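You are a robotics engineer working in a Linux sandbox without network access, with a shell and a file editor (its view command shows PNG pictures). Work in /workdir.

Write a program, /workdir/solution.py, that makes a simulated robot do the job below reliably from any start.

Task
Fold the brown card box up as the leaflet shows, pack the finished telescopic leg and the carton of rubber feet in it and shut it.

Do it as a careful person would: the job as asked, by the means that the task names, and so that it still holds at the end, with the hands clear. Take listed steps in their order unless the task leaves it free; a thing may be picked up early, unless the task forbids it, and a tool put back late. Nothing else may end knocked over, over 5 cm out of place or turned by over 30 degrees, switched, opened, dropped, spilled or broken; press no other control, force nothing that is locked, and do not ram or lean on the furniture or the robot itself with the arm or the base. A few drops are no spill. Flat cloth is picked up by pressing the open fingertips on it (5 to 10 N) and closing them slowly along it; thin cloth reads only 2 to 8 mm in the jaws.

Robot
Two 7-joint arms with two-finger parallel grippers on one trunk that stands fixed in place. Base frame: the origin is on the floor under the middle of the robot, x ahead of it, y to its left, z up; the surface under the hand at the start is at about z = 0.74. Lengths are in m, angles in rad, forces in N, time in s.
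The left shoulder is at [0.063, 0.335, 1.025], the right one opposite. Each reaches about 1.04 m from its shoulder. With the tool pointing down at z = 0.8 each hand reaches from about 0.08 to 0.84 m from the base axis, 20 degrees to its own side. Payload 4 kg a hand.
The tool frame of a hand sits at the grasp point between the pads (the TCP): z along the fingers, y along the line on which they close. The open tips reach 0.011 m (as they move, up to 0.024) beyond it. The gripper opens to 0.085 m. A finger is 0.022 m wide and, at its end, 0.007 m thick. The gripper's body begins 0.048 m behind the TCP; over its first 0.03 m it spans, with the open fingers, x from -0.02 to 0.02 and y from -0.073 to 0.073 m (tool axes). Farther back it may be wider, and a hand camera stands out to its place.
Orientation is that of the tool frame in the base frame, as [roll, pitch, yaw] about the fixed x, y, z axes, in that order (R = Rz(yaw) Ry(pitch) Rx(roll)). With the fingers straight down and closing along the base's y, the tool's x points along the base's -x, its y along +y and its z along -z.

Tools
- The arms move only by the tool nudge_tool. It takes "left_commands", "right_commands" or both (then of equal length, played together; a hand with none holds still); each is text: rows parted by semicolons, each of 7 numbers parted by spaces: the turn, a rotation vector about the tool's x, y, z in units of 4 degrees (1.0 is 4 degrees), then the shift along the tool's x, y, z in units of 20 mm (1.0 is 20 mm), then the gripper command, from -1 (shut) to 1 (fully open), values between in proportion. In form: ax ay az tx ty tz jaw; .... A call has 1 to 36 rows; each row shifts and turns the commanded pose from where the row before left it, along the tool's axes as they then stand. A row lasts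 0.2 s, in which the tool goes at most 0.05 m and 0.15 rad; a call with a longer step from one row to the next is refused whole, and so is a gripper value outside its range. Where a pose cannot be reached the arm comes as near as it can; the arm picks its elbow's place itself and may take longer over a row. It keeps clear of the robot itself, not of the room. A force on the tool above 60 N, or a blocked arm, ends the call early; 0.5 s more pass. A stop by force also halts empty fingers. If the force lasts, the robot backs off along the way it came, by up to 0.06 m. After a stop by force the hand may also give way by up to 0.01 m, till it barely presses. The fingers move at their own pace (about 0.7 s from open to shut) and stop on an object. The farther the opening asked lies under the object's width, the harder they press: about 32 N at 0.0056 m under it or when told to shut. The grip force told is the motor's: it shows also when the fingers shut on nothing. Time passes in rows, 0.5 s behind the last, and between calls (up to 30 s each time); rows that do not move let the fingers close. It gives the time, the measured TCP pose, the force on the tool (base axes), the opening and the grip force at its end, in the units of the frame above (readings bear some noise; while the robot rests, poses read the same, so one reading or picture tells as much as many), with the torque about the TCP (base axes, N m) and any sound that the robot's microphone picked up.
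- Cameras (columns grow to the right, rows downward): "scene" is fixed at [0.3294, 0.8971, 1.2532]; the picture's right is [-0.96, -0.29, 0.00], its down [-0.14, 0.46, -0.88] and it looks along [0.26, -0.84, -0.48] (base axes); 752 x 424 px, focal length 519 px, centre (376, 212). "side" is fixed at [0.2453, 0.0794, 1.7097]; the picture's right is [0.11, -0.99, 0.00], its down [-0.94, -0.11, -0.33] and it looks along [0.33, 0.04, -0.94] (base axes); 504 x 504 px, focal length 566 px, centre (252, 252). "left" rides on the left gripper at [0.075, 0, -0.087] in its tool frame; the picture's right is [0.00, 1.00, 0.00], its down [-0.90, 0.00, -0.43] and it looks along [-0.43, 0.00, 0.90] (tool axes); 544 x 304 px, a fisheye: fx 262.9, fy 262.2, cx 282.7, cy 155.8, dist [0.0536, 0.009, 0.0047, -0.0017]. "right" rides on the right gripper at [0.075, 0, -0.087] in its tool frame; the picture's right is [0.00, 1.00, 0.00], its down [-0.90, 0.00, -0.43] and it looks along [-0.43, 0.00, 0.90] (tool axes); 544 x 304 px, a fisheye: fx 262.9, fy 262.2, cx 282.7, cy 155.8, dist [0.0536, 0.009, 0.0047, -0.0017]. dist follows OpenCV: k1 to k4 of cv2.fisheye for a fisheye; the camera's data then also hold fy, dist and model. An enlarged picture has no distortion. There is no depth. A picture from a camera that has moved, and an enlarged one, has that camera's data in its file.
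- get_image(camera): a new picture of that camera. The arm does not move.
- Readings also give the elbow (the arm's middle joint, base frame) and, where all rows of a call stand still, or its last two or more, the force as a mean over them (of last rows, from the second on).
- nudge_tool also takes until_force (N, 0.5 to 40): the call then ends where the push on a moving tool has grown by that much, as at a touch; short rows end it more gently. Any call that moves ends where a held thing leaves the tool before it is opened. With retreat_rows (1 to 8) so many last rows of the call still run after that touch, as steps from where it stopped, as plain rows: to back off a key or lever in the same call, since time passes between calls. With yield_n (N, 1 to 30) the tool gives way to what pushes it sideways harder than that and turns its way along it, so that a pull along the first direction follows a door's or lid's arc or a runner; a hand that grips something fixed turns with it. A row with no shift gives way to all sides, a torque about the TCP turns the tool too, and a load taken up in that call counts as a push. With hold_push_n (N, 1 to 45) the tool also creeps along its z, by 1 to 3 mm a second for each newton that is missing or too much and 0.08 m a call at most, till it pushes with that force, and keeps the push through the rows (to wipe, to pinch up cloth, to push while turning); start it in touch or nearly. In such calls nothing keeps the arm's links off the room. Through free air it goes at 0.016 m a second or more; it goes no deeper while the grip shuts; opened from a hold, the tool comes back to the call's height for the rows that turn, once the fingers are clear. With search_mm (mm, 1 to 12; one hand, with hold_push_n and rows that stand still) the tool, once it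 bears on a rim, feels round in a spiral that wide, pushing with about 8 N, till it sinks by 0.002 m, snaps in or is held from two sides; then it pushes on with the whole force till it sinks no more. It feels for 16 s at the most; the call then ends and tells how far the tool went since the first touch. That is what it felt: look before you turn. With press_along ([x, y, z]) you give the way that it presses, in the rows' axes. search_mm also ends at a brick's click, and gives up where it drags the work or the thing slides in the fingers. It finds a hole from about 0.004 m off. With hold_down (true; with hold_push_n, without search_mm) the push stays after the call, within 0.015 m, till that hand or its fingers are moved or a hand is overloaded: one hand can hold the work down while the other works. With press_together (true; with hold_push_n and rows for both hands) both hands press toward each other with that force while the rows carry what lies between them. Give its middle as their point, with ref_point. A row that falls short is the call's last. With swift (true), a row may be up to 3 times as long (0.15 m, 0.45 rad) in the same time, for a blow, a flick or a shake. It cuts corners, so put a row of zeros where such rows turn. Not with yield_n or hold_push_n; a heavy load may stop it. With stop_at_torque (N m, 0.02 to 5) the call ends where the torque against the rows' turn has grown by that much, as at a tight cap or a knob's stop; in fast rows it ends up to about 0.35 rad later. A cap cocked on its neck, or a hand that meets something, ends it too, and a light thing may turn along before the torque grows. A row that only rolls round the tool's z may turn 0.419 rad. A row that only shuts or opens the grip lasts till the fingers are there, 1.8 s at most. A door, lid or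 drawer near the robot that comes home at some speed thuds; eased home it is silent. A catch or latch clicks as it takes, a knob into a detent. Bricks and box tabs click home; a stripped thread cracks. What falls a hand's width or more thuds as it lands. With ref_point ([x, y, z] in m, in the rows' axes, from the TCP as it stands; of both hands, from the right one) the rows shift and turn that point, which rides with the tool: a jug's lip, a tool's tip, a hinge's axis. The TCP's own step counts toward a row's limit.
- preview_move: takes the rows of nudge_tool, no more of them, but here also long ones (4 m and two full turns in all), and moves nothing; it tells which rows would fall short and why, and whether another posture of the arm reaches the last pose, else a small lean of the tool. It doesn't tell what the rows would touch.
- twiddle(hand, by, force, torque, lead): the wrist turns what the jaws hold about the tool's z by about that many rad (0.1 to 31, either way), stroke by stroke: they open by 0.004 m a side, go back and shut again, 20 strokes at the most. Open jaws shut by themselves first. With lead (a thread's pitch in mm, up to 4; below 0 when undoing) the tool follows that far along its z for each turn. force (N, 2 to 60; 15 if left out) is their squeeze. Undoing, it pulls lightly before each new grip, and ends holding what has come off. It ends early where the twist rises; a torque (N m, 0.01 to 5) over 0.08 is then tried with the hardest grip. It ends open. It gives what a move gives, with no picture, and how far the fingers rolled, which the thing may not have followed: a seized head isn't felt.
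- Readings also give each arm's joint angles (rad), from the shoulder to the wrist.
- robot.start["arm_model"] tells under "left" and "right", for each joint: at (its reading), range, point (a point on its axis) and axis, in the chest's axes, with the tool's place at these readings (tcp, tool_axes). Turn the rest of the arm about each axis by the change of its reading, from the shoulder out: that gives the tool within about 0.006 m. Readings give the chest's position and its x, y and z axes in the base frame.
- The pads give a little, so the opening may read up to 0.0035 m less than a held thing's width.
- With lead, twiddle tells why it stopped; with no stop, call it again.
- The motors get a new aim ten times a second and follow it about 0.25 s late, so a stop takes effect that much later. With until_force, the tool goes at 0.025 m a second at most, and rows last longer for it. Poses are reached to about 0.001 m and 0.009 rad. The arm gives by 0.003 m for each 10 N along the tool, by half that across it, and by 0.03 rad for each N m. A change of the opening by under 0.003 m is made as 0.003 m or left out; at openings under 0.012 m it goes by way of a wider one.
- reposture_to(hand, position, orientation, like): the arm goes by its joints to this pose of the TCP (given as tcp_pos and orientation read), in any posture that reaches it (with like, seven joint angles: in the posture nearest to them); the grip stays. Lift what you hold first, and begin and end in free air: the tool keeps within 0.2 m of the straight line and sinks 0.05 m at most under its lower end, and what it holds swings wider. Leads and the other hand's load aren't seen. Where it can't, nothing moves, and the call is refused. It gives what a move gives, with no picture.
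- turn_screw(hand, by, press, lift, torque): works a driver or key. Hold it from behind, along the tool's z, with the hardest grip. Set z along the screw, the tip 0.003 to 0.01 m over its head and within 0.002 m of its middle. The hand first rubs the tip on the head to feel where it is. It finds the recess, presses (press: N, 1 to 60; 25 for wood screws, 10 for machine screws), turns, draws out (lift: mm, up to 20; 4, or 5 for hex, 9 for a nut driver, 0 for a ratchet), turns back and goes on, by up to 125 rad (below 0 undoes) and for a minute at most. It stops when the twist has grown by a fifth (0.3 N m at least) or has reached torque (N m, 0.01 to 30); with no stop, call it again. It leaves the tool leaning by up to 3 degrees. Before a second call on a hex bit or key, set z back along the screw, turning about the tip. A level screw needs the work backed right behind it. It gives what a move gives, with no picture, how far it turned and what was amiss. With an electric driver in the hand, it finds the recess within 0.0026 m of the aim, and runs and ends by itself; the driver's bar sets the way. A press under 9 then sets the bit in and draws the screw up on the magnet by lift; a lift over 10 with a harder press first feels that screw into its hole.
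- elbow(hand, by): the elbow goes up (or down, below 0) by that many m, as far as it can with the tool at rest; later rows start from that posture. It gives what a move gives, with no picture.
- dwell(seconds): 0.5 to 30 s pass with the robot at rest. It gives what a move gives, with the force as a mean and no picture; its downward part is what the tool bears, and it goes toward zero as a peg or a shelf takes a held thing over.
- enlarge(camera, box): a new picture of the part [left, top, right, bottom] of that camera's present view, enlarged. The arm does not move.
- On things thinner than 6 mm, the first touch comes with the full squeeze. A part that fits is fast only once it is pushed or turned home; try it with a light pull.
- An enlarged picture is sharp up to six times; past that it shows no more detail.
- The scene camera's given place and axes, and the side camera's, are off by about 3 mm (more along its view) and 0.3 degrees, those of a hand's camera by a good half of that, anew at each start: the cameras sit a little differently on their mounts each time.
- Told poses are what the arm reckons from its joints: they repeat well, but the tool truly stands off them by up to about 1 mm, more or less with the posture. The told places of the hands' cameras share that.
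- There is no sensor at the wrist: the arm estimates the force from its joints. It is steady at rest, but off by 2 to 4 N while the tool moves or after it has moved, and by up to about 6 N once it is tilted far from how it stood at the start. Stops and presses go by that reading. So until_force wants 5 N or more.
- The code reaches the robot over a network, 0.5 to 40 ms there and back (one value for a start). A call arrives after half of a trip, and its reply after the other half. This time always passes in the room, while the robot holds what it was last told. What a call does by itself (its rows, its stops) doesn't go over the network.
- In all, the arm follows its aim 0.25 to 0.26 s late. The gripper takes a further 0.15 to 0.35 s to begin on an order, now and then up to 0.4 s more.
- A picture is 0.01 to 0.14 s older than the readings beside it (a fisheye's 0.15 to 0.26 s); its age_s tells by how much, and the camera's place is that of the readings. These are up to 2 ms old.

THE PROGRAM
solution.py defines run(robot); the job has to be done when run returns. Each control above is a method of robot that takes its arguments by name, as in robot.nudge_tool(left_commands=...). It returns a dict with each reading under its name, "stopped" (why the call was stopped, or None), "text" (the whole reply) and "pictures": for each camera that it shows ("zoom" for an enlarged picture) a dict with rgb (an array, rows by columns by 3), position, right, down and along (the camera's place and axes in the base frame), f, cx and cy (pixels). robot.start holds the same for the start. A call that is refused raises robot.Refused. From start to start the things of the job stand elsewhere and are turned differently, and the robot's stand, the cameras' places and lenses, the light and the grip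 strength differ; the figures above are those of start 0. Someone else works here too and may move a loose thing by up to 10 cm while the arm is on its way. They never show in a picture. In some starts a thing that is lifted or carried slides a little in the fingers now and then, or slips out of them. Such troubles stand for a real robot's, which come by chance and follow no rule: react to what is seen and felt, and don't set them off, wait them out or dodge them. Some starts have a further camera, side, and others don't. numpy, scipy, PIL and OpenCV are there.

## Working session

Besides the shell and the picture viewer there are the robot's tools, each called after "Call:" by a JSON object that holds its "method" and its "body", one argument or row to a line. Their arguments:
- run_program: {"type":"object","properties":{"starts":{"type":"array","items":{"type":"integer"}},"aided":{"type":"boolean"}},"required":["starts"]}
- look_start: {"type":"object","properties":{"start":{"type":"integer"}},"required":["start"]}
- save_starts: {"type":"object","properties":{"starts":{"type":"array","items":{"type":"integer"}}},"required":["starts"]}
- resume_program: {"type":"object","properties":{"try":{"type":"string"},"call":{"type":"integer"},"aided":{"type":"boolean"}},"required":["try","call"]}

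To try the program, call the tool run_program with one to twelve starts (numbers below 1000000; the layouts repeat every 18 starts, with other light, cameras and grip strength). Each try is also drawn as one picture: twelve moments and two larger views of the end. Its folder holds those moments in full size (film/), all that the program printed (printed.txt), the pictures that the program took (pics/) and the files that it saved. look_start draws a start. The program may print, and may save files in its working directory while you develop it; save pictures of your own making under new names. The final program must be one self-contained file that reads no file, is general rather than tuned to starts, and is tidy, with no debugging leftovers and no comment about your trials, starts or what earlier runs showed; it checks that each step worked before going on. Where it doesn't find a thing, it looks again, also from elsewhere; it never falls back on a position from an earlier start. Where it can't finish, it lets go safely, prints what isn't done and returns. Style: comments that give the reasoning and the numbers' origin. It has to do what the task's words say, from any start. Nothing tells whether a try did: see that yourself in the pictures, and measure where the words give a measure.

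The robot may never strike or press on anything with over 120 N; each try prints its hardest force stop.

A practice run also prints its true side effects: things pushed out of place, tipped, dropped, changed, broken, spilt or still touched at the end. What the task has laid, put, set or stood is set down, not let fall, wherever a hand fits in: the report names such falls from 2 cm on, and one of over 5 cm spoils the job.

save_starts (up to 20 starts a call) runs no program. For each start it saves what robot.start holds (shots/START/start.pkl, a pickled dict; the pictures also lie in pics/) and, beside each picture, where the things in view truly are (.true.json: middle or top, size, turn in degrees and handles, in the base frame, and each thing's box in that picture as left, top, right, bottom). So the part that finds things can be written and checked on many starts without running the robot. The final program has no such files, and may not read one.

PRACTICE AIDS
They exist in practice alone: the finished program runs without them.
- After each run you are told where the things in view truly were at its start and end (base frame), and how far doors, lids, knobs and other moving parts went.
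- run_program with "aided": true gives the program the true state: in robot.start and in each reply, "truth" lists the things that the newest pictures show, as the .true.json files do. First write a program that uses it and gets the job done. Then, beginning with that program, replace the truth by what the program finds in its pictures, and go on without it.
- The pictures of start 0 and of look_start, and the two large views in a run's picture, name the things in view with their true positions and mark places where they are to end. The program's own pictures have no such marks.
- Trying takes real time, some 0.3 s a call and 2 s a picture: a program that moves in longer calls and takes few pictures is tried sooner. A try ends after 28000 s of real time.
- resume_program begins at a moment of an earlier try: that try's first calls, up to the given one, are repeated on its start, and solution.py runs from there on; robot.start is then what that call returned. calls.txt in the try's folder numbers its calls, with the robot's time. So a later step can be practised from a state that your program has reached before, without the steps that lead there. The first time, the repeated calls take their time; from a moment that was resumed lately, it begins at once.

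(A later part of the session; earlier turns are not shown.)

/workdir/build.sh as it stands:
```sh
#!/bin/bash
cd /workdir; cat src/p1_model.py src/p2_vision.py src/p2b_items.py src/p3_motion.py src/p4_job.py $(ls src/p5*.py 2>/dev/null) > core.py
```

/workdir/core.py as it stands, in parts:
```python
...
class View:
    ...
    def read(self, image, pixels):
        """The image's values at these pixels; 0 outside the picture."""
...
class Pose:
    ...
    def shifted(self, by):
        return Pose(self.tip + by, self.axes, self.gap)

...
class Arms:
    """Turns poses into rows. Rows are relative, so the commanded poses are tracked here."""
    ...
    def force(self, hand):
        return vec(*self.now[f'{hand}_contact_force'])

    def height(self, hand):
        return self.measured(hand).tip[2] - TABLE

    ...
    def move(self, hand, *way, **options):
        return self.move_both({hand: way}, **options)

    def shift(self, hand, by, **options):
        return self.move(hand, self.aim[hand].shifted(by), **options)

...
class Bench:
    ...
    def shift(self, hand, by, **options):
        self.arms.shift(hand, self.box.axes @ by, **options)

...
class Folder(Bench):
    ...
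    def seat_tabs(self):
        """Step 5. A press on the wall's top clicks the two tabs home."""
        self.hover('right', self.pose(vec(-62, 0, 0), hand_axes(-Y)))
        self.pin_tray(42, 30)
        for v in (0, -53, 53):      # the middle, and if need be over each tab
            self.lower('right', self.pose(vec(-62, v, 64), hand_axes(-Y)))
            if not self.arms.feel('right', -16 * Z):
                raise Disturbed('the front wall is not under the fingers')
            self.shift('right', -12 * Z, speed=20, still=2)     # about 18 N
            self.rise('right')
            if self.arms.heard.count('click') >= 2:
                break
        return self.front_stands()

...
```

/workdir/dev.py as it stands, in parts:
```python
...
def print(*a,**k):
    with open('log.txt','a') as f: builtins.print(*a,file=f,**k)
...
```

```bash
cd /workdir && for s in 137 142; do sed -n '/== step 6/,$p' runs/087_start$s/log.txt | cut -c1-150 | tail -19; done; grep -l "wt=78" runs/0[5-8]*/log.txt
```

```text
  STOP 239 stopped in row 2 (right hand): the held thing left the tool; the commanded pose is now the measured one
  . 239 R(-63 -1 8)F(1 2 0)w9G28 g153 box 1 -2 1 0 fw=90 iw=109 wt=71
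  . 240 R(-63 -1 7)F(9 0 4)w9G28 g154 box 1 -2 1 0 fw=90 iw=109 wt=72
  . 241 R(-63 -1 7)F(13 3 4)w9G29 g153 box 1 -2 1 0 fw=90 iw=108 wt=72
  . 243 R(-63 -1 7)F(0 -0 2)w9G28 g153 box 1 -2 1 0 fw=90 iw=106 wt=74
  . 244 R(-64 0 6)F(1 2 -1)w30G0 g154 box 1 -2 1 0 fw=90 iw=102 wt=77
  . 245 R(-64 0 91)F(-0 0 -1)w30G0 g141 box 1 -2 1 0 fw=90 iw=102 wt=77
  loc 249 [490.  183.4   2.5] err [-0.8  0.4  0. ] hits 192 0.98 x1 fw 90/90 iw 95/102 wt 85/77
  . 250 R(-62 -0 90)F(-1 2 -1)w0G23 g141 box 1 -0 1 0 fw=90 iw=102 wt=77
  . 251 R(-62 -0 90)F(-0 2 -1)w0G24 g141 box 1 -0 1 0 fw=90 iw=102 wt=77
  . 252 R(-62 -0 63)F(0 1 -0)w0G23 g146 box 1 -0 1 0 fw=90 iw=102 wt=77
  TEXT 253 heard: click, click
  . 253 R(-63 -0 56)F(-1 1 -0)w0G23 g148 box 1 -0 1 0 fw=90 iw=98 wt=81
  . 254 R(-61 0 55)F(-5 -4 16)w0G21 g148 box 1 -0 1 0 fw=90 iw=96 wt=83
  . 255 R(-63 0 90)F(-0 1 -2)w0G23 g141 box 1 -0 1 0 fw=90 iw=96 wt=84
  loc 259 [490.3 183.4   2.4] err [-1.1  0.6 -0.2] hits 179 0.97 x1 fw 91/90 iw 95/96 wt 85/84
  done 259 R(-63 0 89)F(-0 2 -2)w0G23 g141 box 1 -0 1 0 fw=90 iw=96 wt=84
  worst gap 140@235 joint 30rj7@223 elbowy -102@210 j6 29@173
== end call 259 real=233
  . 238 R(-53 -0 7)F(7 -0 5)w30G4 g144 box 2 1 1 0 fw=90 iw=60 wt=98
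  . 239 R(-55 -1 7)F(12 1 4)w25G12 g145 box 2 1 1 0 fw=89 iw=68 wt=93
  . 240 R(-63 -1 8)F(7 1 6)w9G25 g152 box 1 -0 1 0 fw=90 iw=109 wt=71
  . 241 R(-63 -1 8)F(12 3 5)w9G25 g153 box 1 -0 1 0 fw=90 iw=108 wt=72
  . 243 R(-63 -1 7)F(1 -1 4)w9G25 g152 box 1 -0 1 0 fw=90 iw=106 wt=74
  . 244 R(-64 -0 6)F(-0 0 -0)w30G0 g153 box 1 -0 1 0 fw=90 iw=102 wt=78
  . 245 R(-64 -0 90)F(-2 0 -1)w30G0 g128 box 1 -0 1 0 fw=90 iw=101 wt=78
  loc 249 [483.8 195.6 357. ] err [-0.3 -0.9 -0.1] hits 213 0.98 x1 fw 88/90 iw 95/101 wt 85/78
  . 250 R(-62 -0 90)F(-2 -0 -1)w0G22 g127 box 0 0 1 0 fw=90 iw=101 wt=78
  . 251 R(-62 -0 90)F(-2 -0 -1)w0G22 g128 box 0 0 1 0 fw=90 iw=101 wt=78
  . 252 R(-62 -0 64)F(-0 1 1)w0G22 g133 box 0 0 1 0 fw=90 iw=101 wt=78
  TEXT 253 heard: click, click
  . 253 R(-63 -0 57)F(-1 -0 2)w0G22 g135 box 0 0 1 0 fw=90 iw=98 wt=81
  . 254 R(-61 0 56)F(-4 -5 17)w0G20 g135 box 0 0 1 0 fw=90 iw=94 wt=85
  . 255 R(-62 -0 90)F(-0 -1 -1)w0G22 g128 box 0 0 1 0 fw=90 iw=94 wt=85
  loc 259 [484.6 195.4 356.9] err [ 0.2 -1.   0. ] hits 202 0.98 x1 fw 88/90 iw 95/94 wt 85/85
  done 259 R(-62 -0 90)F(-0 -1 -1)w0G23 g127 box -1 1 1 0 fw=90 iw=94 wt=85
  worst gap 127@250 joint 22rj7@223 elbowy -92@210 j6 31@173
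== end call 259 real=236
runs/053_start7/log.txt
runs/056_start11/log.txt
runs/056_start19/log.txt
runs/056_start2/log.txt
runs/056_start3/log.txt
runs/062_start20/log.txt
runs/087_start142/log.txt
```

```bash
cd /workdir && for s in 137 142; do sed -n '232,264p' runs/086_start$s/calls.txt | awk '{printf "%s:%s:%s ", $1,$2,substr($4,1,3)}'; echo; echo; done; sed -n '232,264p' runs/087_start137/calls.txt | awk '{printf "%s:%s:%s ", $1,$2,substr($4,1,3)}'; echo; grep -n "def carry" -A48 core.py
cat > solution.py <<'EOF'
def run(robot):
    s=robot.start
    print([l for l in s['text'].split('\n') if 'heard' in l or 'stopped' in l], s['clock'], s['right_tcp_pos'], s['right_contact_force'])
    t=robot.get_image(camera='scene')['truth']; t=t.get('things',t) if isinstance(t,dict) else t
    print([(k['name'],k['now']) for k in t if 'wall' in k['name'] and 'now' in k])
EOF
```

```text
232:400.3:nud 233:401.6:nud 234:402.4:nud 235:403.8:nud 236:405.1:nud 237:406.4:nud 238:407.5:nud 239:408.6:nud 240:413.1:dwe 241:414.0:nud 242:415.7:nud 243:416.8:nud 244:417.8:dwe 245:417.8:get 246:417.8:get 247:417.9:get 248:419.3:nud 249:420.0:nud 250:421.7:nud 251:423.5:nud 252:425.0:nud 253:425.9:nud 254:426.9:dwe 255:426.9:get 256:426.9:get 257:426.9:get 258:428.2:nud 259:429.3:nud 260:432.4:nud 261:434.2:nud 262:435.2:dwe 263:435.3:get 264:435.3:get 

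232:401.0:nud 233:402.2:nud 234:403.1:nud 235:404.5:nud 236:405.8:nud 237:407.1:nud 238:408.3:nud 239:409.4:nud 240:413.9:dwe 241:414.9:nud 242:416.6:nud 243:417.7:nud 244:418.7:dwe 245:418.8:get 246:418.8:get 247:418.9:get 248:420.4:nud 249:421.1:nud 250:422.9:nud 251:424.8:nud 252:426.3:nud 253:427.2:nud 254:428.3:dwe 255:428.3:get 256:428.3:get 257:428.4:get 258:429.6:nud 259:430.7:nud 260:434.0:nud 261:435.9:nud 262:436.9:dwe 263:437.0:get 264:437.0:get 

232:400.1:nud 233:401.3:nud 234:402.5:nud 235:403.9:nud 236:405.2:nud 237:406.5:nud 238:408.0:nud 239:410.0:nud 240:411.1:nud 241:412.2:nud 242:416.8:dwe 243:417.6:nud 244:419.4:nud 245:420.5:nud 246:421.5:dwe 247:421.5:get 248:421.5:get 249:421.5:get 250:423.0:nud 251:423.8:nud 252:425.5:nud 253:427.2:nud 254:428.7:nud 255:429.6:nud 256:430.6:dwe 257:430.6:get 258:430.7:get 259:430.7:get 
1082:    def carry(self):
1083-        """Takes the tray by its front wall, rocks it onto its floor, slides it to its station."""
1084-        self.step_aside('right')
1085-        self.locate(self.springy())
1086-        self.stand_back('right')
1087-
1088-        def grip(tilt, height, gap):
1089-            """Astride the double front wall, whose middle is at u = -63."""
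1090-            tipped = turn(Y, tilt)
1091-            return self.pose(BACK_CREASE + tipped @ (vec(-63, -20, height) - BACK_CREASE),
1092-                             tipped @ hand_axes(-Y), gap)
1093-
1094-        tilt = self.box['floor']
1095-        self.lower('left', grip(tilt, 100, 40))
1096-        if self.arms.move('left', grip(tilt, 28, 40), until_force=10, speed=25):
1097-            raise Disturbed('the fingers missed the front wall')
1098-        self.arms.move('left', grip(tilt, 28, 0), still=6)
1099-        if not 5 < self.arms.width('left') < 16:       # two walls and the gap between them
1100-            raise Disturbed('the front wall is not between the fingers')
1101-        self.arms.move('left', *(grip(a, 28, 0) for a in np.linspace(tilt, 0, 4)[1:]), speed=60)
1102-        self.box['floor'], self.box['back wall'] = 0, self.box['back wall'] + tilt
1103-        self.box = self.box.at(*self.station)
1104-        self.arms.move('left', grip(0, 28, 0), speed=60, spin=17)
1105-        self.arms.set_gap('left', 32)
1106-        self.rise('left')
1107-        self.locate(self.springy())
1108-
1109-    def place(self, upright=False):
1110-        """Brings the box to its station: with the lid flat on the table, or else `upright`."""
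1111-        for _ in range(8):
1112-            if self.near(self.station, 14, 5) and not (upright and self.box['floor'] > 5):
1113-                return
1114-            self.back_off()
1115-            self.carry() if upright else self.slide()
1116-        raise Disturbed('the box does not follow the hands')
1117-
1118-    def pin(self, hand, spot, axes, force):
1119-        """Holds the box down with one hand, unless that hand does so there already."""
1120-        if hand not in self.arms.pressing or self.pin_spot != (hand, *spot):
1121-            self.touch_down(hand, spot, axes)
1122-            self.arms.press(hand, force)
1123-            self.pin_spot = (hand, *spot)
1124-            self.locate(self.springy())
1125-
1126-    def do(self, name, attempt, station, options):
1127-        """Repeats an attempt until it reports success, finding the box anew after trouble.
1128-
1129-        `options` are the states in which a broken-off attempt may have left the creases.
1130-        """
```

Call:
{"method": "resume_program", "body": {
  "try": "086_start137",
  "call": 251,
  "aided": true
}}

```text
start 137: the program ran to its end; ended at 423 s after 1 calls; force stops 0; side effects: spares box is still touched; spares box roll is still touched; picture: runs/088_start137/film.png
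truly, at the start (base frame, m): brown card box middle [0.515, 0.115, 0.742], turned -74.0 degrees; finished telescopic leg middle [0.445, -0.154, 0.76], turned -74.0 degrees; brown card box inside top [0.516, 0.115, 0.743], turned -74.0 degrees; carton of rubber feet middle [0.385, -0.167, 0.76], turned -73.0 degrees; brown card box left side middle [0.481, 0.233, 0.742], turned to -0.0 degrees (shut 90.0, open 0.0); brown card box back wall middle [0.604, 0.141, 0.742], turned to 0.0 degrees (shut 90.0, open 0.0); brown card box left back ear middle [0.57, 0.259, 0.741], turned to 0.0 degrees (shut 90.0, open 0.0); brown card box front wall middle [0.425, 0.089, 0.742], turned to -0.0 degrees (shut 90.0, open 0.0); brown card box left front ear middle [0.392, 0.208, 0.742], turned to -0.0 degrees (shut 90.0, open 0.0); brown card box wall top middle [0.396, 0.081, 0.741], turned to 0.0 degrees (shut 90.0, open 0.0); order board middle [0.416, -0.169, 0.752], turned -163.0 degrees; brown card box lid middle [0.689, 0.165, 0.742], turned to -0.0 degrees (shut 90.0, open 0.0); brown card box right side middle [0.549, -0.003, 0.742], turned to -0.0 degrees (shut 90.0, open 0.0); brown card box inner wall middle [0.368, 0.073, 0.741], turned to 0.0 degrees (shut 90.0, open 0.0); brown card box left lid wing middle [0.661, 0.273, 0.742], turned to 0.0 degrees (shut 90.0, open 0.0); brown card box right back ear middle [0.638, 0.022, 0.741], turned to 0.0 degrees (shut 90.0, open 0.0)
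truly, at the end (base frame, m): brown card box middle [0.494, 0.183, 0.741], turned -88.0 degrees; finished telescopic leg middle [0.445, -0.154, 0.76], turned -74.0 degrees; brown card box inside top [0.495, 0.183, 0.743], turned -88.0 degrees; carton of rubber feet middle [0.385, -0.167, 0.76], turned -73.0 degrees; brown card box wall top middle [0.43, 0.181, 0.795], turned to 75.7 degrees (shut 90.0, open 0.0); brown card box back wall middle [0.587, 0.187, 0.741], turned to 0.2 degrees (shut 90.0, open 0.0); brown card box inner wall middle [0.434, 0.181, 0.77], turned to 103.3 degrees (shut 90.0, open 0.0); brown card box front wall middle [0.427, 0.181, 0.768], turned to 89.7 degrees (shut 90.0, open 0.0); brown card box right back ear middle [0.561, 0.118, 0.769], turned to 86.2 degrees (shut 90.0, open 0.0); brown card box left back ear middle [0.557, 0.254, 0.769], turned to 85.8 degrees (shut 90.0, open 0.0); brown card box left front ear middle [0.428, 0.249, 0.769], turned to 89.6 degrees (shut 90.0, open 0.0); brown card box right front ear middle [0.433, 0.113, 0.769], turned to 89.6 degrees (shut 90.0, open 0.0); brown card box right side middle [0.497, 0.086, 0.768], turned to 88.6 degrees (shut 90.0, open 0.0); brown card box left side middle [0.49, 0.28, 0.768], turned to 88.6 degrees (shut 90.0, open 0.0); brown card box lid middle [0.675, 0.19, 0.742], turned to -0.1 degrees (shut 90.0, open 0.0); brown card box right lid wing middle [0.682, 0.078, 0.742], turned to 0.1 degrees (shut 90.0, open 0.0)
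truly, parts that move: brown card box left side turns from 90 (shut) to 0 (open) degrees: -0 at the start, -0 to 148.3 on the way, 88.6 at the end; brown card box back wall turns from 90 (shut) to 0 (open) degrees: 0 at the start, 0 to 0.2 on the way, 0.2 at the end; brown card box left back ear turns from 90 (shut) to 0 (open) degrees: 0 at the start, -33.7 to 148.9 on the way, 85.8 at the end; brown card box front wall turns from 90 (shut) to 0 (open) degrees: -0 at the start, -0 to 91.2 on the way, 89.7 at the end; brown card box left front ear turns from 90 (shut) to 0 (open) degrees: -0 at the start, -33.7 to 148.9 on the way, 89.6 at the end; brown card box wall top turns from 90 (shut) to 0 (open) degrees: 0 at the start, -6.5 to 86.7 on the way, 75.7 at the end; brown card box lid turns from 90 (shut) to 0 (open) degrees: -0 at the start, -0.1 to -0 on the way, -0.1 at the end; brown card box right side turns from 90 (shut) to 0 (open) degrees: -0 at the start, -0 to 146.1 on the way, 88.6 at the end
["stopped in row 6 (right hand): the force on the tool changed by as much as was asked; the commanded pose now lies on the row's line, as far along as the tool got"] 423.5 [0.4301, 0.1823, 0.821] [-0.4, 0.2, 0.1]
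[('brown card box wall top', 75.7), ('brown card box back wall', 0.2), ('brown card box inner wall', 103.3), ('brown card box front wall', 89.7)]
```

Call:
{"method": "resume_program", "body": {
  "try": "086_start137",
  "call": 254,
  "aided": true
}}

```text
start 137: the program ran to its end; ended at 427 s after 1 calls; force stops 0; side effects: spares box is still touched; picture: runs/089_start137/film.png
truly, at the start (base frame, m): brown card box middle [0.515, 0.115, 0.742], turned -74.0 degrees; finished telescopic leg middle [0.445, -0.154, 0.76], turned -74.0 degrees; brown card box inside top [0.516, 0.115, 0.743], turned -74.0 degrees; carton of rubber feet middle [0.385, -0.167, 0.76], turned -73.0 degrees; brown card box left side middle [0.481, 0.233, 0.742], turned to -0.0 degrees (shut 90.0, open 0.0); brown card box back wall middle [0.604, 0.141, 0.742], turned to 0.0 degrees (shut 90.0, open 0.0); brown card box left back ear middle [0.57, 0.259, 0.741], turned to 0.0 degrees (shut 90.0, open 0.0); brown card box front wall middle [0.425, 0.089, 0.742], turned to -0.0 degrees (shut 90.0, open 0.0); brown card box left front ear middle [0.392, 0.208, 0.742], turned to -0.0 degrees (shut 90.0, open 0.0); brown card box wall top middle [0.396, 0.081, 0.741], turned to 0.0 degrees (shut 90.0, open 0.0); order board middle [0.416, -0.169, 0.752], turned -163.0 degrees; brown card box lid middle [0.689, 0.165, 0.742], turned to -0.0 degrees (shut 90.0, open 0.0); brown card box right side middle [0.549, -0.003, 0.742], turned to -0.0 degrees (shut 90.0, open 0.0); brown card box inner wall middle [0.368, 0.073, 0.741], turned to 0.0 degrees (shut 90.0, open 0.0); brown card box left lid wing middle [0.661, 0.273, 0.742], turned to 0.0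 degrees (shut 90.0, open 0.0); brown card box right back ear middle [0.638, 0.022, 0.741], turned to 0.0 degrees (shut 90.0, open 0.0)
truly, at the end (base frame, m): brown card box middle [0.494, 0.183, 0.741], turned -88.0 degrees; finished telescopic leg middle [0.445, -0.154, 0.76], turned -74.0 degrees; brown card box inside top [0.496, 0.183, 0.743], turned -88.0 degrees; carton of rubber feet middle [0.385, -0.167, 0.76], turned -73.0 degrees; brown card box back wall middle [0.587, 0.187, 0.741], turned to 0.2 degrees (shut 90.0, open 0.0); brown card box wall top middle [0.43, 0.181, 0.795], turned to 80.6 degrees (shut 90.0, open 0.0); brown card box right back ear middle [0.561, 0.118, 0.768], turned to 86.2 degrees (shut 90.0, open 0.0); brown card box left back ear middle [0.557, 0.253, 0.768], turned to 85.8 degrees (shut 90.0, open 0.0); brown card box inner wall middle [0.434, 0.181, 0.77], turned to 98.6 degrees (shut 90.0, open 0.0); brown card box front wall middle [0.427, 0.181, 0.768], turned to 89.5 degrees (shut 90.0, open 0.0); brown card box right side middle [0.497, 0.086, 0.768], turned to 88.8 degrees (shut 90.0, open 0.0); brown card box left side middle [0.49, 0.28, 0.768], turned to 88.8 degrees (shut 90.0, open 0.0); brown card box lid middle [0.675, 0.19, 0.742], turned to -0.1 degrees (shut 90.0, open 0.0); brown card box right lid wing middle [0.682, 0.078, 0.742], turned to 0.1 degrees (shut 90.0, open 0.0); brown card box left lid wing middle [0.674, 0.302, 0.742], turned to 0.0 degrees (shut 90.0, open 0.0); brown card box lid flap middle [0.758, 0.193, 0.742], turned to -0.0 degrees (shut 90.0, open 0.0)
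truly, parts that move: brown card box left side turns from 90 (shut) to 0 (open) degrees: -0 at the start, -0 to 88.8 on the way, 88.8 at the end; brown card box back wall turns from 90 (shut) to 0 (open) degrees: 0 at the start, 0 to 0.2 on the way, 0.2 at the end; brown card box left back ear turns from 90 (shut) to 0 (open) degrees: 0 at the start, 0 to 85.8 on the way, 85.8 at the end; brown card box front wall turns from 90 (shut) to 0 (open) degrees: -0 at the start, -0 to 90.5 on the way, 89.5 at the end; brown card box left front ear turns from 90 (shut) to 0 (open) degrees: -0 at the start, -0 to -0 on the way, -0 at the end; brown card box wall top turns from 90 (shut) to 0 (open) degrees: 0 at the start, 0 to 80.6 on the way, 80.6 at the end; brown card box lid turns from 90 (shut) to 0 (open) degrees: -0 at the start, -0.1 to -0 on the way, -0.1 at the end; brown card box right side turns from 90 (shut) to 0 (open) degrees: -0 at the start, -0 to 88.8 on the way, 88.8 at the end
[] 426.9 [0.4295, 0.1818, 0.8536] [0.4, -0.2, -1.2]
[('brown card box back wall', 0.2), ('brown card box wall top', 80.6), ('brown card box inner wall', 98.6), ('brown card box front wall', 89.5)]
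```

```bash
cd /workdir && cat > solution.py <<'EOF'
import sys; sys.path.insert(0,'/workdir')
import core
from core import *
def run(robot):
    robot.start.setdefault('arm_model',None)
    a=Arms(robot); a.aim['right'].gap=0; a.aim['left'].gap=0
    robot.get_image(camera='scene')
    def show(tag):
        t=a.now['truth']; t=t.get('things',t) if isinstance(t,dict) else t
        T={k['name'][15:]:k.get('now') for k in t}
        print(tag,'h %.1f'%a.height('right'),'F',np.round(a.force('right')),[T.get(n) for n in ('wall top','inner wall','front wall','left side','right side')],a.heard); a.heard=''
    p=a.aim['right']
    for d in (12,18,24):
        a.move('right',p.shifted(-d*Z),speed=20,still=2); show('mid %d'%d)
        a.move('right',p.shifted(8*Z),speed=60); show('  up')
    for v in (-53,53):
        q=p.shifted(v*Y)
        a.move('right',q.shifted(8*Z),speed=100)
        a.move('right',q.shifted(-18*Z),speed=20,still=2); show('v %d'%v)
        a.move('right',q.shifted(8*Z),speed=60); show('  up')
EOF
```

```text
(no output)
```

Call:
{"method": "resume_program", "body": {
  "try": "086_start137",
  "call": 251,
  "aided": true
}}

```text
start 137: the program ran to its end; ended at 443 s after 13 calls; force stops 0; side effects: spares box is still touched; picture: runs/090_start137/film.png
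truly, at the start (base frame, m): brown card box middle [0.515, 0.115, 0.742], turned -74.0 degrees; finished telescopic leg middle [0.445, -0.154, 0.76], turned -74.0 degrees; brown card box inside top [0.516, 0.115, 0.743], turned -74.0 degrees; carton of rubber feet middle [0.385, -0.167, 0.76], turned -73.0 degrees; brown card box left side middle [0.481, 0.233, 0.742], turned to -0.0 degrees (shut 90.0, open 0.0); brown card box back wall middle [0.604, 0.141, 0.742], turned to 0.0 degrees (shut 90.0, open 0.0); brown card box left back ear middle [0.57, 0.259, 0.741], turned to 0.0 degrees (shut 90.0, open 0.0); brown card box front wall middle [0.425, 0.089, 0.742], turned to -0.0 degrees (shut 90.0, open 0.0); brown card box left front ear middle [0.392, 0.208, 0.742], turned to -0.0 degrees (shut 90.0, open 0.0); brown card box wall top middle [0.396, 0.081, 0.741], turned to 0.0 degrees (shut 90.0, open 0.0); order board middle [0.416, -0.169, 0.752], turned -163.0 degrees; brown card box lid middle [0.689, 0.165, 0.742], turned to -0.0 degrees (shut 90.0, open 0.0); brown card box right side middle [0.549, -0.003, 0.742], turned to -0.0 degrees (shut 90.0, open 0.0); brown card box inner wall middle [0.368, 0.073, 0.741], turned to 0.0 degrees (shut 90.0, open 0.0); brown card box left lid wing middle [0.661, 0.273, 0.742], turned to 0.0 degrees (shut 90.0, open 0.0); brown card box right back ear middle [0.638, 0.022, 0.741], turned to 0.0 degrees (shut 90.0, open 0.0)
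truly, at the end (base frame, m): brown card box middle [0.494, 0.183, 0.741], turned -88.0 degrees; finished telescopic leg middle [0.445, -0.154, 0.76], turned -74.0 degrees; brown card box inside top [0.496, 0.184, 0.743], turned -88.0 degrees; carton of rubber feet middle [0.385, -0.167, 0.76], turned -73.0 degrees; brown card box back wall middle [0.588, 0.187, 0.741], turned to 0.2 degrees (shut 90.0, open 0.0); brown card box right back ear middle [0.562, 0.118, 0.768], turned to 86.2 degrees (shut 90.0, open 0.0); brown card box left front ear middle [0.429, 0.249, 0.768], turned to 89.6 degrees (shut 90.0, open 0.0); brown card box wall top middle [0.431, 0.181, 0.795], turned to 86.3 degrees (shut 90.0, open 0.0); brown card box left back ear middle [0.557, 0.253, 0.768], turned to 85.8 degrees (shut 90.0, open 0.0); brown card box inner wall middle [0.435, 0.181, 0.769], turned to 92.9 degrees (shut 90.0, open 0.0); brown card box front wall middle [0.428, 0.181, 0.768], turned to 89.5 degrees (shut 90.0, open 0.0); brown card box left side middle [0.491, 0.28, 0.768], turned to 89.1 degrees (shut 90.0, open 0.0); brown card box right side middle [0.498, 0.087, 0.768], turned to 89.1 degrees (shut 90.0, open 0.0); brown card box lid middle [0.676, 0.19, 0.742], turned to -0.1 degrees (shut 90.0, open 0.0); brown card box right lid wing middle [0.682, 0.078, 0.742], turned to 0.1 degrees (shut 90.0, open 0.0); brown card box left lid wing middle [0.675, 0.301, 0.742], turned to 0.0 degrees (shut 90.0, open 0.0)
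truly, parts that move: brown card box left side turns from 90 (shut) to 0 (open) degrees: -0 at the start, -0 to 89.1 on the way, 89.1 at the end; brown card box back wall turns from 90 (shut) to 0 (open) degrees: 0 at the start, 0 to 0.2 on the way, 0.2 at the end; brown card box left back ear turns from 90 (shut) to 0 (open) degrees: 0 at the start, 0 to 85.8 on the way, 85.8 at the end; brown card box front wall turns from 90 (shut) to 0 (open) degrees: -0 at the start, -0 to 90.6 on the way, 89.5 at the end; brown card box left front ear turns from 90 (shut) to 0 (open) degrees: -0 at the start, -0 to 89.6 on the way, 89.6 at the end; brown card box wall top turns from 90 (shut) to 0 (open) degrees: 0 at the start, 0 to 86.3 on the way, 86.3 at the end; brown card box lid turns from 90 (shut) to 0 (open) degrees: -0 at the start, -0.1 to -0 on the way, -0.1 at the end; brown card box right side turns from 90 (shut) to 0 (open) degrees: -0 at the start, -0 to 89.1 on the way, 89.1 at the end
mid 12 h 55.6 F [-2. -3. 16.] [80.3, 98.8, 90.5, 88.8, 88.8] heard: click, click
  up h 64.3 F [ 0.  0. -2.] [80.5, 98.6, 89.5, 88.8, 88.8] 
mid 18 h 55.5 F [-4. -7. 24.] [80.9, 98.2, 90.5, 88.8, 88.8] 
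  up h 64.8 F [-1.  1. -1.] [81.1, 98.0, 89.5, 88.8, 88.8] 
mid 24 h 55.1 F [-7. -9. 33.] [85.8, 93.4, 90.6, 89.0, 89.0] 
  up h 65.3 F [-0.  0. -2.] [86.3, 92.9, 89.5, 89.1, 89.1] 
v -53 h 54.8 F [-6. -7. 25.] [86.1, 93.1, 90.5, 89.1, 89.1] 
  up h 64.7 F [-0.  0. -1.] [85.9, 93.3, 89.5, 89.1, 89.1] 
v 53 h 55.1 F [-3. -6. 21.] [86.1, 93.1, 90.5, 89.1, 89.1] 
  up h 65.7 F [-0.  1. -2.] [86.3, 92.9, 89.5, 89.1, 89.1]
```

```bash
cd /workdir && python3 - <<'EOF'
p='src/p4_job.py'; s=open(p).read()
old="""            self.shift('right', -12 * Z, speed=20, still=2)     # about 18 N
"""
new="""            # The arm gives 0.7 mm/N here: some 33 N, for the tabs click before they are right in.
            self.shift('right', -24 * Z, speed=20, still=2)
"""
assert s.count(old)==1; open(p,'w').write(s.replace(old,new))
EOF
./build.sh; diff core.py core_086.py; cp core_086.py solution.py
sed -n 1,20p core.py; sed -n '/^class Bench/,/    def carry/p' src/p4_job.py
```

```text
1369,1370c1369
<             # The arm gives 0.7 mm/N here: some 33 N, for the tabs click before they are right in.
<             self.shift('right', -24 * Z, speed=20, still=2)
---
>             self.shift('right', -12 * Z, speed=20, still=2)     # about 18 N
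"""Fold the card box as the leaflet shows, pack the leg and the carton, and shut the lid.

Lengths are in mm and angles in degrees; metres and radians appear only where the robot is
called. The box frame has its origin on the table under the middle of the box's floor, u toward
the lid, v to the left and z up.

Card springs back: a crease that is held for 5 s keeps about 0.635 * (its angle - 9.5 degrees).
So a panel that has to stand upright by itself is bent to about 145 degrees.
"""
import copy
import itertools
import re

import cv2
import numpy as np
from scipy.spatial.transform import Rotation

X, Y, Z = np.eye(3)
HANDS = ('left', 'right')
SIGN = {'left': 1, 'right': -1}
class Bench:
    """Finding, placing and pinning the box: what every folding step needs."""

    def __init__(self, robot):
        self.robot = robot
        self.arms = Arms(robot)
        self.eyes = Eyes(robot, self.arms)
        self.box = Box()
        self.leaflet = None     # its foot, as a line
        self.board_y = None     # the board's left limit
        self.station = None     # x, y and yaw at which the box is worked on
        self.pin_spot = None    # the hand that pins the box, and where
        self.effort = 0.0       # how much deeper a finger presses, after attempts that slipped

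    # ---- poses in the box frame

    def pose(self, point, axes, gap=0.0):
        return Pose(self.box.origin + self.box.axes @ point, self.box.axes @ axes, gap)

    def tip(self, hand):
        return self.box.axes.T @ (self.arms.measured(hand).tip - self.box.origin)

    def shift(self, hand, by, **options):
        self.arms.shift(hand, self.box.axes @ by, **options)

    def clear_height(self):
        """30 mm over the highest card, and over upright walls at least."""
        return max(90.0, self.box.rim()[..., 2].max() - TABLE + 30)

    def rise(self, hand):
        self.arms.rise(hand, self.clear_height())

    def hover(self, hand, pose):
        """Goes over the top of the box to a place above the pose."""
        self.rise(hand)
        self.arms.travel(hand, pose.at_height(max(self.clear_height(), pose.tip[2] - TABLE)))

    def lower(self, hand, pose):
        """Comes down on a pose that should be free; a touch means that something has moved."""
        self.hover(hand, pose)
        if self.arms.move(hand, pose, until_force=10, speed=25):
            raise Disturbed('something is in the way')

    def touch_down(self, hand, point, axes):
        """Sets the shut fingertips on the surface at `point`."""
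        corner = PAD * abs(axes[2, 0]) + 7 * abs(axes[2, 1])    # leaning fingers land on a corner
        self.lower(hand, self.pose(point + (corner + 6) * Z, axes))
        if not self.arms.feel(hand, -14 * Z):
            raise Disturbed('nothing under the fingers')

    def step_aside(self, hand):
        """Beside the box, where the camera sees it past the fingers."""
        self.hover(hand, Pose(self.box.origin + (-30, SIGN[hand] * 180, 170), hand_axes(X)))

    def stand_back(self, hand):
        """Leaves the other hand free to work anywhere over the box, here or at its station.

        The tray reaches 115 mm from its middle, and two hands need 135 mm between them.
        """
        s = SIGN[hand]
        y = s * (max(s * self.box.origin[1], s * self.station[1]) + 250)
        self.hover(hand, Pose((self.box.origin[0] - 10, y, TABLE + 200), hand_axes(s * Y)))

    def back_off(self):
        """Loosens any grip and takes both hands up; the one that pins the box goes last."""
        for hand in sorted(HANDS, key=lambda hand: hand in self.arms.pressing):
            if self.arms.width(hand) > 2:
                self.arms.set_gap(hand, min(self.arms.width(hand) + 15, OPEN))
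            self.rise(hand)

    # ---- looking

    def survey(self):
        """Finds the blank, the leaflet and the board, and calibrates the cameras on the blank.

        A camera's mounting error turns with the hand and the blank does not, so pictures from
        two turns of each hand tell them apart.
        """
        for hand, y in (('left', 260), ('right', -60)):
            self.arms.set_gap(hand, 0)
            self.arms.reposture(hand, Pose((450, y, TABLE + 230), hand_axes(SIGN[hand] * Y)))
        for x, height in ((480, 230), (540, 280), (430, 280)):
            views = []
            for turned in (False, True):
                self.arms.move_both({hand: [Pose((x, y, TABLE + height),
                                                 hand_axes(X if turned else SIGN[hand] * Y))]
                                     for hand, y in (('left', 260), ('right', -80))})
                views += self.eyes.look(*HANDS, *([] if turned else self.eyes.fixed))
            self.box = search(self.box, views[:3], (500, 150), 320, range(0, 360, 10))
            _, hits = fit(self.box, views)
            self.leaflet, board = leaflet_foot(views), board_points(self.box, views)
            if sound(hits, 0.8) and self.leaflet is not None and board is not None:
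                fit(self.box, views, calibrate=True)
                self.eyes.board, self.board_y = board, board[:, 1].max()
                return
        raise Failed('the blank, the leaflet and the board were not all found')

    def locate(self, loose=(), options=(), cameras=HANDS):
        """Updates the box from new pictures. `options` are the ways a fold may have ended."""
        before, views = self.box, self.eyes.look(*cameras)
        box = copy.deepcopy(before)
        if options:
            pick(box, views, options)
        if not sound(fit(box, views, loose)[1]):
            views += self.eyes.look(*(name for name in self.eyes.fixed if name not in cameras))
            box = search(before, views, before.origin, 128, before.yaw + np.arange(-45, 46, 9))
            if options:
                pick(box, views, options)
            if not sound(fit(box, views, loose)[1]):
                raise Disturbed('the box is not seen where it was')
        self.box = box
        if self.arms.pressing and not self.near(before.state[:3], 12, 6):
            raise Disturbed('the box has moved')
        return views

    def check(self, crease, least, panel=None):
        """Whether a crease has kept at least this angle. The model gets the angle that is seen."""
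        expected = self.box[crease]
        gross = [{crease: angle} for angle in np.arange(0, expected - 20, 8)]
        views = self.locate((), gross, (*HANDS, 'scene'))
        if self.box[crease] < max(least - 25, 10):      # the outline tells no finer than that
            return False
        angles = np.arange(min(self.box[crease], least) - 8, expected + 15, 2.0)
        contrasts = gauge(self.box, views, crease, panel or crease, angles)
        # Other edges lie near, so a sharp one where it is expected has the benefit of the doubt.
        scores = np.where(angles >= least, contrasts * (contrasts > SHARP), contrasts / 1.7)
        self.box[crease] = angles[scores.argmax()]
        return self.box[crease] >= least

    def near(self, pose, distance, angle):
        return (np.linalg.norm(self.box.state[:2] - pose[:2]) < distance
                and abs(wrap(self.box.yaw - pose[2])) < angle)

    def find_again(self, options):
        """With both hands up and apart, looks for the box all round its last place."""
        self.back_off()
        x, ys = self.box.origin[0] + 30, {'left': 360, 'right': 20}
        for height in (200, 280):
            # The left hand goes first, unless it would come inward, toward the right one.
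            for hand in HANDS if self.arms.aim['left'].tip[1] < ys['left'] else reversed(HANDS):
                self.hover(hand, Pose((x, ys[hand], TABLE + height), hand_axes(SIGN[hand] * Y)))
            views = self.eyes.look(*HANDS, *self.eyes.fixed)
            box = search(self.box, views, self.box.origin, 192, range(0, 360, 10))
            pick(box, views, options)
            if sound(fit(box, views, self.springy())[1], 0.5):
                self.box = box
                return
        raise Failed('the box is lost from sight')

    def springy(self):
        """The creases that the box's own weight bends."""
        return [name for name in ('floor', 'back wall', 'lid') if self.box[name] > 5]

    # ---- placing the box

    def set_station(self, room_ahead, furthest, yaw):
        """As far out as suits the arms, with this much room before the leaflet.

        The right hand works up to 180 mm right of the box's middle and must clear the board.
        """
        y = max(190.0, self.board_y + 197)
        foot = np.polyval(self.leaflet, (y - 80, y + 80)).min()
        self.station = vec(min(furthest, foot - room_ahead), y, yaw)

    def clamp(self, pose):
        """The nearest pose, further left and nearer the robot, clear of board and leaflet."""
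        x, y, _ = self.box.at(*pose).rim()[0].T
        left = max(0.0, self.board_y + 20 - y.min())
        back = max(0.0, (x + 15 - np.polyval(self.leaflet, y + left)).max())
        return pose + (-back, left, 0)

    def slide(self):
        """Drags the box toward its station with a fingertip of each hand.

        The pads grip card twice as well as the table does, so the card goes with them. The
        hands lean apart, and turn the box by 50 degrees at most, so that they never meet.
        """
        begin = self.box.state[:3].copy()
        change = self.station - begin
        change[2] = wrap(change[2])
        share = min(1.0, 50 / max(abs(change[2]), 1))
        way = [self.clamp(begin + change * part) for part in np.linspace(0, share, 8)]
        way.insert(0, vec(begin[0], way[0][1], begin[2]))     # away from the board first
        # Friction acts at a panel's corners, so small panels far apart turn the box most easily.
        if max(self.box['left side'], self.box['right side']) < 2:
            spots = [vec(93, 123, CARD), vec(-93, -123, CARD)]      # two ears
        elif self.box['floor'] < 2:
            spots = [vec(190, 112, CARD), vec(-15, -45, CARD)]      # a wing and the floor
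        else:
            spots = [vec(185, 42, CARD), vec(185, -42, CARD)]       # only the lid lies flat
        if (turn(Z, way[4][2]) @ (spots[0] - spots[1]))[1] < 0:
            spots.reverse()
        leans = []
        for hand, spot in zip(HANDS, spots):
            # A wrist gets no nearer its shoulder than 250 mm, so close in it leans ahead as well.
            tip, out = self.box.origin + self.box.axes @ spot, SIGN[hand] * Y
            distance = np.linalg.norm((tip - self.arms.shoulder(hand))[:2])
            ahead = np.interp(distance, (300, 520), (1.5, 0))
            leans.append(hand_axes(out, 20, unit(out + ahead * X)))
            self.hover(hand, Pose(tip, leans[-1]))
        self.locate()
        if not self.near(begin, 10, 5):
            return
        ways = {}
        for hand, spot, axes in zip(HANDS, spots, leans):
            self.touch_down(hand, spot, self.box.axes.T @ axes)
            height = self.arms.height(hand) - 6       # 6 mm into the card is about 12 N
            ways[hand] = [Pose(vec(x, y, 0) + turn(Z, yaw) @ spot, axes).at_height(height)
                          for x, y, yaw in (begin, *way)]
        self.arms.move_both({hand: way[:1] for hand, way in ways.items()}, speed=20)
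        self.arms.move_both({hand: way[1:] for hand, way in ways.items()}, speed=60)
        self.box = self.box.at(*way[-1])
        self.arms.move_both({hand: [self.arms.aim[hand].at_height(self.clear_height())]
                             for hand in HANDS})
        self.locate()

    def carry(self):
```

```bash
cd /workdir && cp core.py solution.py && cp core.py core_091.py && awk 'length>100' solution.py | wc -l && grep -n -i "start [0-9]\|trial\|earlier\|debug\|TODO\|truth" solution.py
```

```text
0
```

Call:
{"method": "run_program", "body": {
  "starts": [148,149,150,151,152,153,154,155,156,157,158,159]
}}

```text
start 148: the program ran to its end; ended at 853 s after 510 calls; force stops 0; side effects: none; picture: runs/091_start148/film.png
truly, at the start (base frame, m): brown card box middle [0.415, 0.147, 0.741], turned -67.0 degrees; finished telescopic leg middle [0.424, -0.157, 0.76], turned 75.0 degrees; brown card box inside top [0.417, 0.148, 0.743], turned -67.0 degrees; carton of rubber feet middle [0.483, -0.177, 0.76], turned 75.0 degrees; order board middle [0.457, -0.159, 0.752], turned -15.0 degrees; brown card box back wall middle [0.501, 0.183, 0.741], turned to -0.0 degrees (shut 90.0, open 0.0); brown card box lid middle [0.582, 0.217, 0.741], turned to -0.0 degrees (shut 90.0, open 0.0); brown card box left back ear middle [0.452, 0.296, 0.741], turned to 0.0 degrees (shut 90.0, open 0.0); brown card box right back ear middle [0.548, 0.07, 0.741], turned to 0.0 degrees (shut 90.0, open 0.0); brown card box left lid wing middle [0.541, 0.321, 0.741], turned to 0.0 degrees (shut 90.0, open 0.0); brown card box right lid wing middle [0.628, 0.116, 0.741], turned to 0.0 degrees (shut 90.0, open 0.0); brown card box left side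 middle [0.367, 0.26, 0.741], turned to 0.0 degrees (shut 90.0, open 0.0); brown card box lid flap middle [0.659, 0.25, 0.741], turned to 0.0 degrees (shut 90.0, open 0.0); brown card box right side middle [0.463, 0.033, 0.741], turned to 0.0 degrees (shut 90.0, open 0.0); brown card box front wall middle [0.329, 0.111, 0.741], turned to -0.0 degrees (shut 90.0, open 0.0); brown card box right front ear middle [0.378, -0.002, 0.741], turned to -0.0 degrees (shut 90.0, open 0.0)
truly, at the end (base frame, m): brown card box middle [0.406, 0.188, 0.741], turned -50.0 degrees; finished telescopic leg middle [0.435, 0.212, 0.754], turned 130.0 degrees; brown card box inside top [0.407, 0.189, 0.743], turned -50.0 degrees; carton of rubber feet middle [0.397, 0.181, 0.754], turned 130.0 degrees; brown card box left back ear middle [0.411, 0.28, 0.768], turned to 89.4 degrees (shut 90.0, open 0.0); brown card box left lid wing middle [0.349, 0.261, 0.776], turned to 88.0 degrees (shut 90.0, open 0.0); brown card box wall top middle [0.357, 0.147, 0.795], turned to 90.1 degrees (shut 90.0, open 0.0); brown card box left side middle [0.344, 0.262, 0.768], turned to 89.4 degrees (shut 90.0, open 0.0); brown card box right lid wing middle [0.468, 0.119, 0.776], turned to 88.0 degrees (shut 90.0, open 0.0); brown card box lid flap middle [0.363, 0.152, 0.775], turned to 88.3 degrees (shut 90.0, open 0.0); brown card box front wall middle [0.354, 0.145, 0.768], turned to 89.5 degrees (shut 90.0, open 0.0); brown card box right side middle [0.468, 0.113, 0.768], turned to 89.4 degrees (shut 90.0, open 0.0); brown card box inner wall middle [0.36, 0.149, 0.768], turned to 89.1 degrees (shut 90.0, open 0.0); brown card box lid middle [0.411, 0.192, 0.796], turned to 91.3 degrees (shut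 90.0, open 0.0); brown card box back wall middle [0.458, 0.231, 0.768], turned to 87.5 degrees (shut 90.0, open 0.0); brown card box left front ear middle [0.314, 0.199, 0.768], turned to 89.6 degrees (shut 90.0, open 0.0)
truly, parts that move: brown card box back wall turns from 90 (shut) to 0 (open) degrees: -0 at the start, -0.7 to 90.8 on the way, 87.5 at the end; brown card box lid turns from 90 (shut) to 0 (open) degrees: -0 at the start, -0.5 to 91.3 on the way, 91.3 at the end; brown card box left back ear turns from 90 (shut) to 0 (open) degrees: 0 at the start, -43 to 156.3 on the way, 89.4 at the end; brown card box right back ear turns from 90 (shut) to 0 (open) degrees: 0 at the start, -29.3 to 149.3 on the way, 89.4 at the end; brown card box left lid wing turns from 90 (shut) to 0 (open) degrees: 0 at the start, -0.1 to 149.9 on the way, 88 at the end; brown card box right lid wing turns from 90 (shut) to 0 (open) degrees: 0 at the start, 0 to 149.6 on the way, 88 at the end; brown card box left side turns from 90 (shut) to 0 (open) degrees: 0 at the start, 0 to 150.5 on the way, 89.4 at the end; brown card box lid flap turns from 90 (shut) to 0 (open) degrees: 0 at the start, 0 to 108.8 on the way, 88.3 at the end
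The box is folded, packed and shut.

start 149: the program ran to its end; ended at 864 s after 510 calls; force stops 0; side effects: none; picture: runs/091_start149/film.png
truly, at the start (base frame, m): brown card box middle [0.401, 0.14, 0.741], turned -90.0 degrees; finished telescopic leg middle [0.399, -0.071, 0.76], turned 1.0 degrees; brown card box inside top [0.403, 0.14, 0.743], turned -90.0 degrees; carton of rubber feet middle [0.397, -0.133, 0.76], turned 1.0 degrees; order board middle [0.406, -0.103, 0.752], turned -89.0 degrees; brown card box left side middle [0.402, 0.264, 0.741], turned to 0.0 degrees (shut 90.0, open 0.0); brown card box back wall middle [0.495, 0.14, 0.741], turned to -0.0 degrees (shut 90.0, open 0.0); brown card box left back ear middle [0.495, 0.263, 0.741], turned to 0.0 degrees (shut 90.0, open 0.0); brown card box right side middle [0.401, 0.017, 0.741], turned to 0.0 degrees (shut 90.0, open 0.0); brown card box right back ear middle [0.493, 0.017, 0.741], turned to 0.0 degrees (shut 90.0, open 0.0); brown card box front wall middle [0.308, 0.141, 0.741], turned to -0.0 degrees (shut 90.0, open 0.0); brown card box left front ear middle [0.309, 0.264, 0.741], turned to -0.0 degrees (shut 90.0, open 0.0); brown card box wall top middle [0.278, 0.141, 0.741], turned to -0.0 degrees (shut 90.0, open 0.0); brown card box lid middle [0.583, 0.14, 0.741], turned to -0.0 degrees (shut 90.0, open 0.0); brown card box right front ear middle [0.308, 0.018, 0.741], turned to -0.0 degrees (shut 90.0, open 0.0); brown card box left lid wing middle [0.586, 0.251, 0.741], turned to 0.0 degrees (shut 90.0, open 0.0)
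truly, at the end (base frame, m): brown card box middle [0.407, 0.188, 0.741], turned -51.0 degrees; finished telescopic leg middle [0.436, 0.211, 0.754], turned -51.0 degrees; brown card box inside top [0.409, 0.189, 0.743], turned -51.0 degrees; carton of rubber feet middle [0.4, 0.181, 0.754], turned -51.0 degrees; brown card box left back ear middle [0.414, 0.28, 0.768], turned to 89.5 degrees (shut 90.0, open 0.0); brown card box left lid wing middle [0.352, 0.263, 0.776], turned to 88.1 degrees (shut 90.0, open 0.0); brown card box wall top middle [0.358, 0.148, 0.794], turned to 92.4 degrees (shut 90.0, open 0.0); brown card box left side middle [0.346, 0.263, 0.768], turned to 90.0 degrees (shut 90.0, open 0.0); brown card box right lid wing middle [0.469, 0.119, 0.776], turned to 88.0 degrees (shut 90.0, open 0.0); brown card box right side middle [0.468, 0.113, 0.768], turned to 89.7 degrees (shut 90.0, open 0.0); brown card box lid flap middle [0.364, 0.153, 0.774], turned to 87.9 degrees (shut 90.0, open 0.0); brown card box front wall middle [0.355, 0.146, 0.768], turned to 89.5 degrees (shut 90.0, open 0.0); brown card box inner wall middle [0.361, 0.151, 0.768], turned to 86.8 degrees (shut 90.0, open 0.0); order board middle [0.406, -0.103, 0.752], turned -89.0 degrees; brown card box lid middle [0.413, 0.193, 0.795], turned to 91.7 degrees (shut 90.0, open 0.0); brown card box back wall middle [0.46, 0.231, 0.768], turned to 87.5 degrees (shut 90.0, open 0.0)
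truly, parts that move: brown card box left side turns from 90 (shut) to 0 (open) degrees: 0 at the start, 0 to 149.7 on the way, 90 at the end; brown card box back wall turns from 90 (shut) to 0 (open) degrees: -0 at the start, -0.8 to 90.6 on the way, 87.5 at the end; brown card box left back ear turns from 90 (shut) to 0 (open) degrees: 0 at the start, -39.9 to 148.6 on the way, 89.5 at the end; brown card box right side turns from 90 (shut) to 0 (open) degrees: 0 at the start, 0 to 146.9 on the way, 89.7 at the end; brown card box right back ear turns from 90 (shut) to 0 (open) degrees: 0 at the start, -27.9 to 148.7 on the way, 89.5 at the end; brown card box front wall turns from 90 (shut) to 0 (open) degrees: -0 at the start, -0 to 90.7 on the way, 89.5 at the end; brown card box left front ear turns from 90 (shut) to 0 (open) degrees: -0 at the start, -39.9 to 148.2 on the way, 89.6 at the end; brown card box wall top turns from 90 (shut) to 0 (open) degrees: -0 at the start, -6.3 to 98.3 on the way, 92.4 at the end
The box is folded, packed and shut.

start 150: the program ran to its end; ended at 885 s after 525 calls; force stops 0; side effects: none; picture: runs/091_start150/film.png
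truly, at the start (base frame, m): brown card box middle [0.397, 0.184, 0.741], turned -109.0 degrees; finished telescopic leg middle [0.432, -0.084, 0.76], turned 37.0 degrees; brown card box inside top [0.398, 0.184, 0.743], turned -109.0 degrees; carton of rubber feet middle [0.465, -0.136, 0.76], turned 37.0 degrees; brown card box left back ear middle [0.525, 0.269, 0.741], turned to 0.0 degrees (shut 90.0, open 0.0); brown card box left side middle [0.437, 0.3, 0.741], turned to 0.0 degrees (shut 90.0, open 0.0); brown card box left lid wing middle [0.607, 0.228, 0.741], turned to 0.0 degrees (shut 90.0, open 0.0); order board middle [0.455, -0.106, 0.752], turned -53.0 degrees; brown card box back wall middle [0.485, 0.153, 0.741], turned to -0.0 degrees (shut 90.0, open 0.0); brown card box left front ear middle [0.35, 0.331, 0.741], turned to -0.0 degrees (shut 90.0, open 0.0); brown card box lid middle [0.568, 0.124, 0.741], turned to -0.0 degrees (shut 90.0, open 0.0); brown card box right lid wing middle [0.533, 0.018, 0.741], turned to 0.0 degrees (shut 90.0, open 0.0); brown card box right back ear middle [0.443, 0.037, 0.741], turned to 0.0 degrees (shut 90.0, open 0.0); brown card box lid flap middle [0.646, 0.096, 0.741], turned to 0.0 degrees (shut 90.0, open 0.0); brown card box front wall middle [0.309, 0.215, 0.741], turned to -0.0 degrees (shut 90.0, open 0.0); box leaflet middle [0.828, 0.177, 0.873], turned -98.0 degrees
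truly, at the end (base frame, m): brown card box middle [0.41, 0.2, 0.741], turned -50.0 degrees; finished telescopic leg middle [0.435, 0.223, 0.754], turned -50.0 degrees; brown card box inside top [0.411, 0.201, 0.743], turned -50.0 degrees; carton of rubber feet middle [0.404, 0.193, 0.754], turned -50.0 degrees; brown card box left back ear middle [0.415, 0.292, 0.768], turned to 89.5 degrees (shut 90.0, open 0.0); brown card box left lid wing middle [0.354, 0.273, 0.775], turned to 88.1 degrees (shut 90.0, open 0.0); brown card box left side middle [0.348, 0.274, 0.768], turned to 90.0 degrees (shut 90.0, open 0.0); brown card box wall top middle [0.361, 0.159, 0.794], turned to 90.9 degrees (shut 90.0, open 0.0); brown card box right lid wing middle [0.472, 0.131, 0.775], turned to 88.0 degrees (shut 90.0, open 0.0); brown card box right side middle [0.471, 0.125, 0.768], turned to 89.7 degrees (shut 90.0, open 0.0); brown card box front wall middle [0.358, 0.157, 0.768], turned to 89.5 degrees (shut 90.0, open 0.0); brown card box lid flap middle [0.367, 0.164, 0.772], turned to 87.2 degrees (shut 90.0, open 0.0); brown card box inner wall middle [0.364, 0.161, 0.768], turned to 88.4 degrees (shut 90.0, open 0.0); brown card box lid middle [0.415, 0.204, 0.794], turned to 92.5 degrees (shut 90.0, open 0.0); brown card box back wall middle [0.462, 0.243, 0.768], turned to 87.6 degrees (shut 90.0, open 0.0); order board middle [0.455, -0.106, 0.752], turned -53.0 degrees
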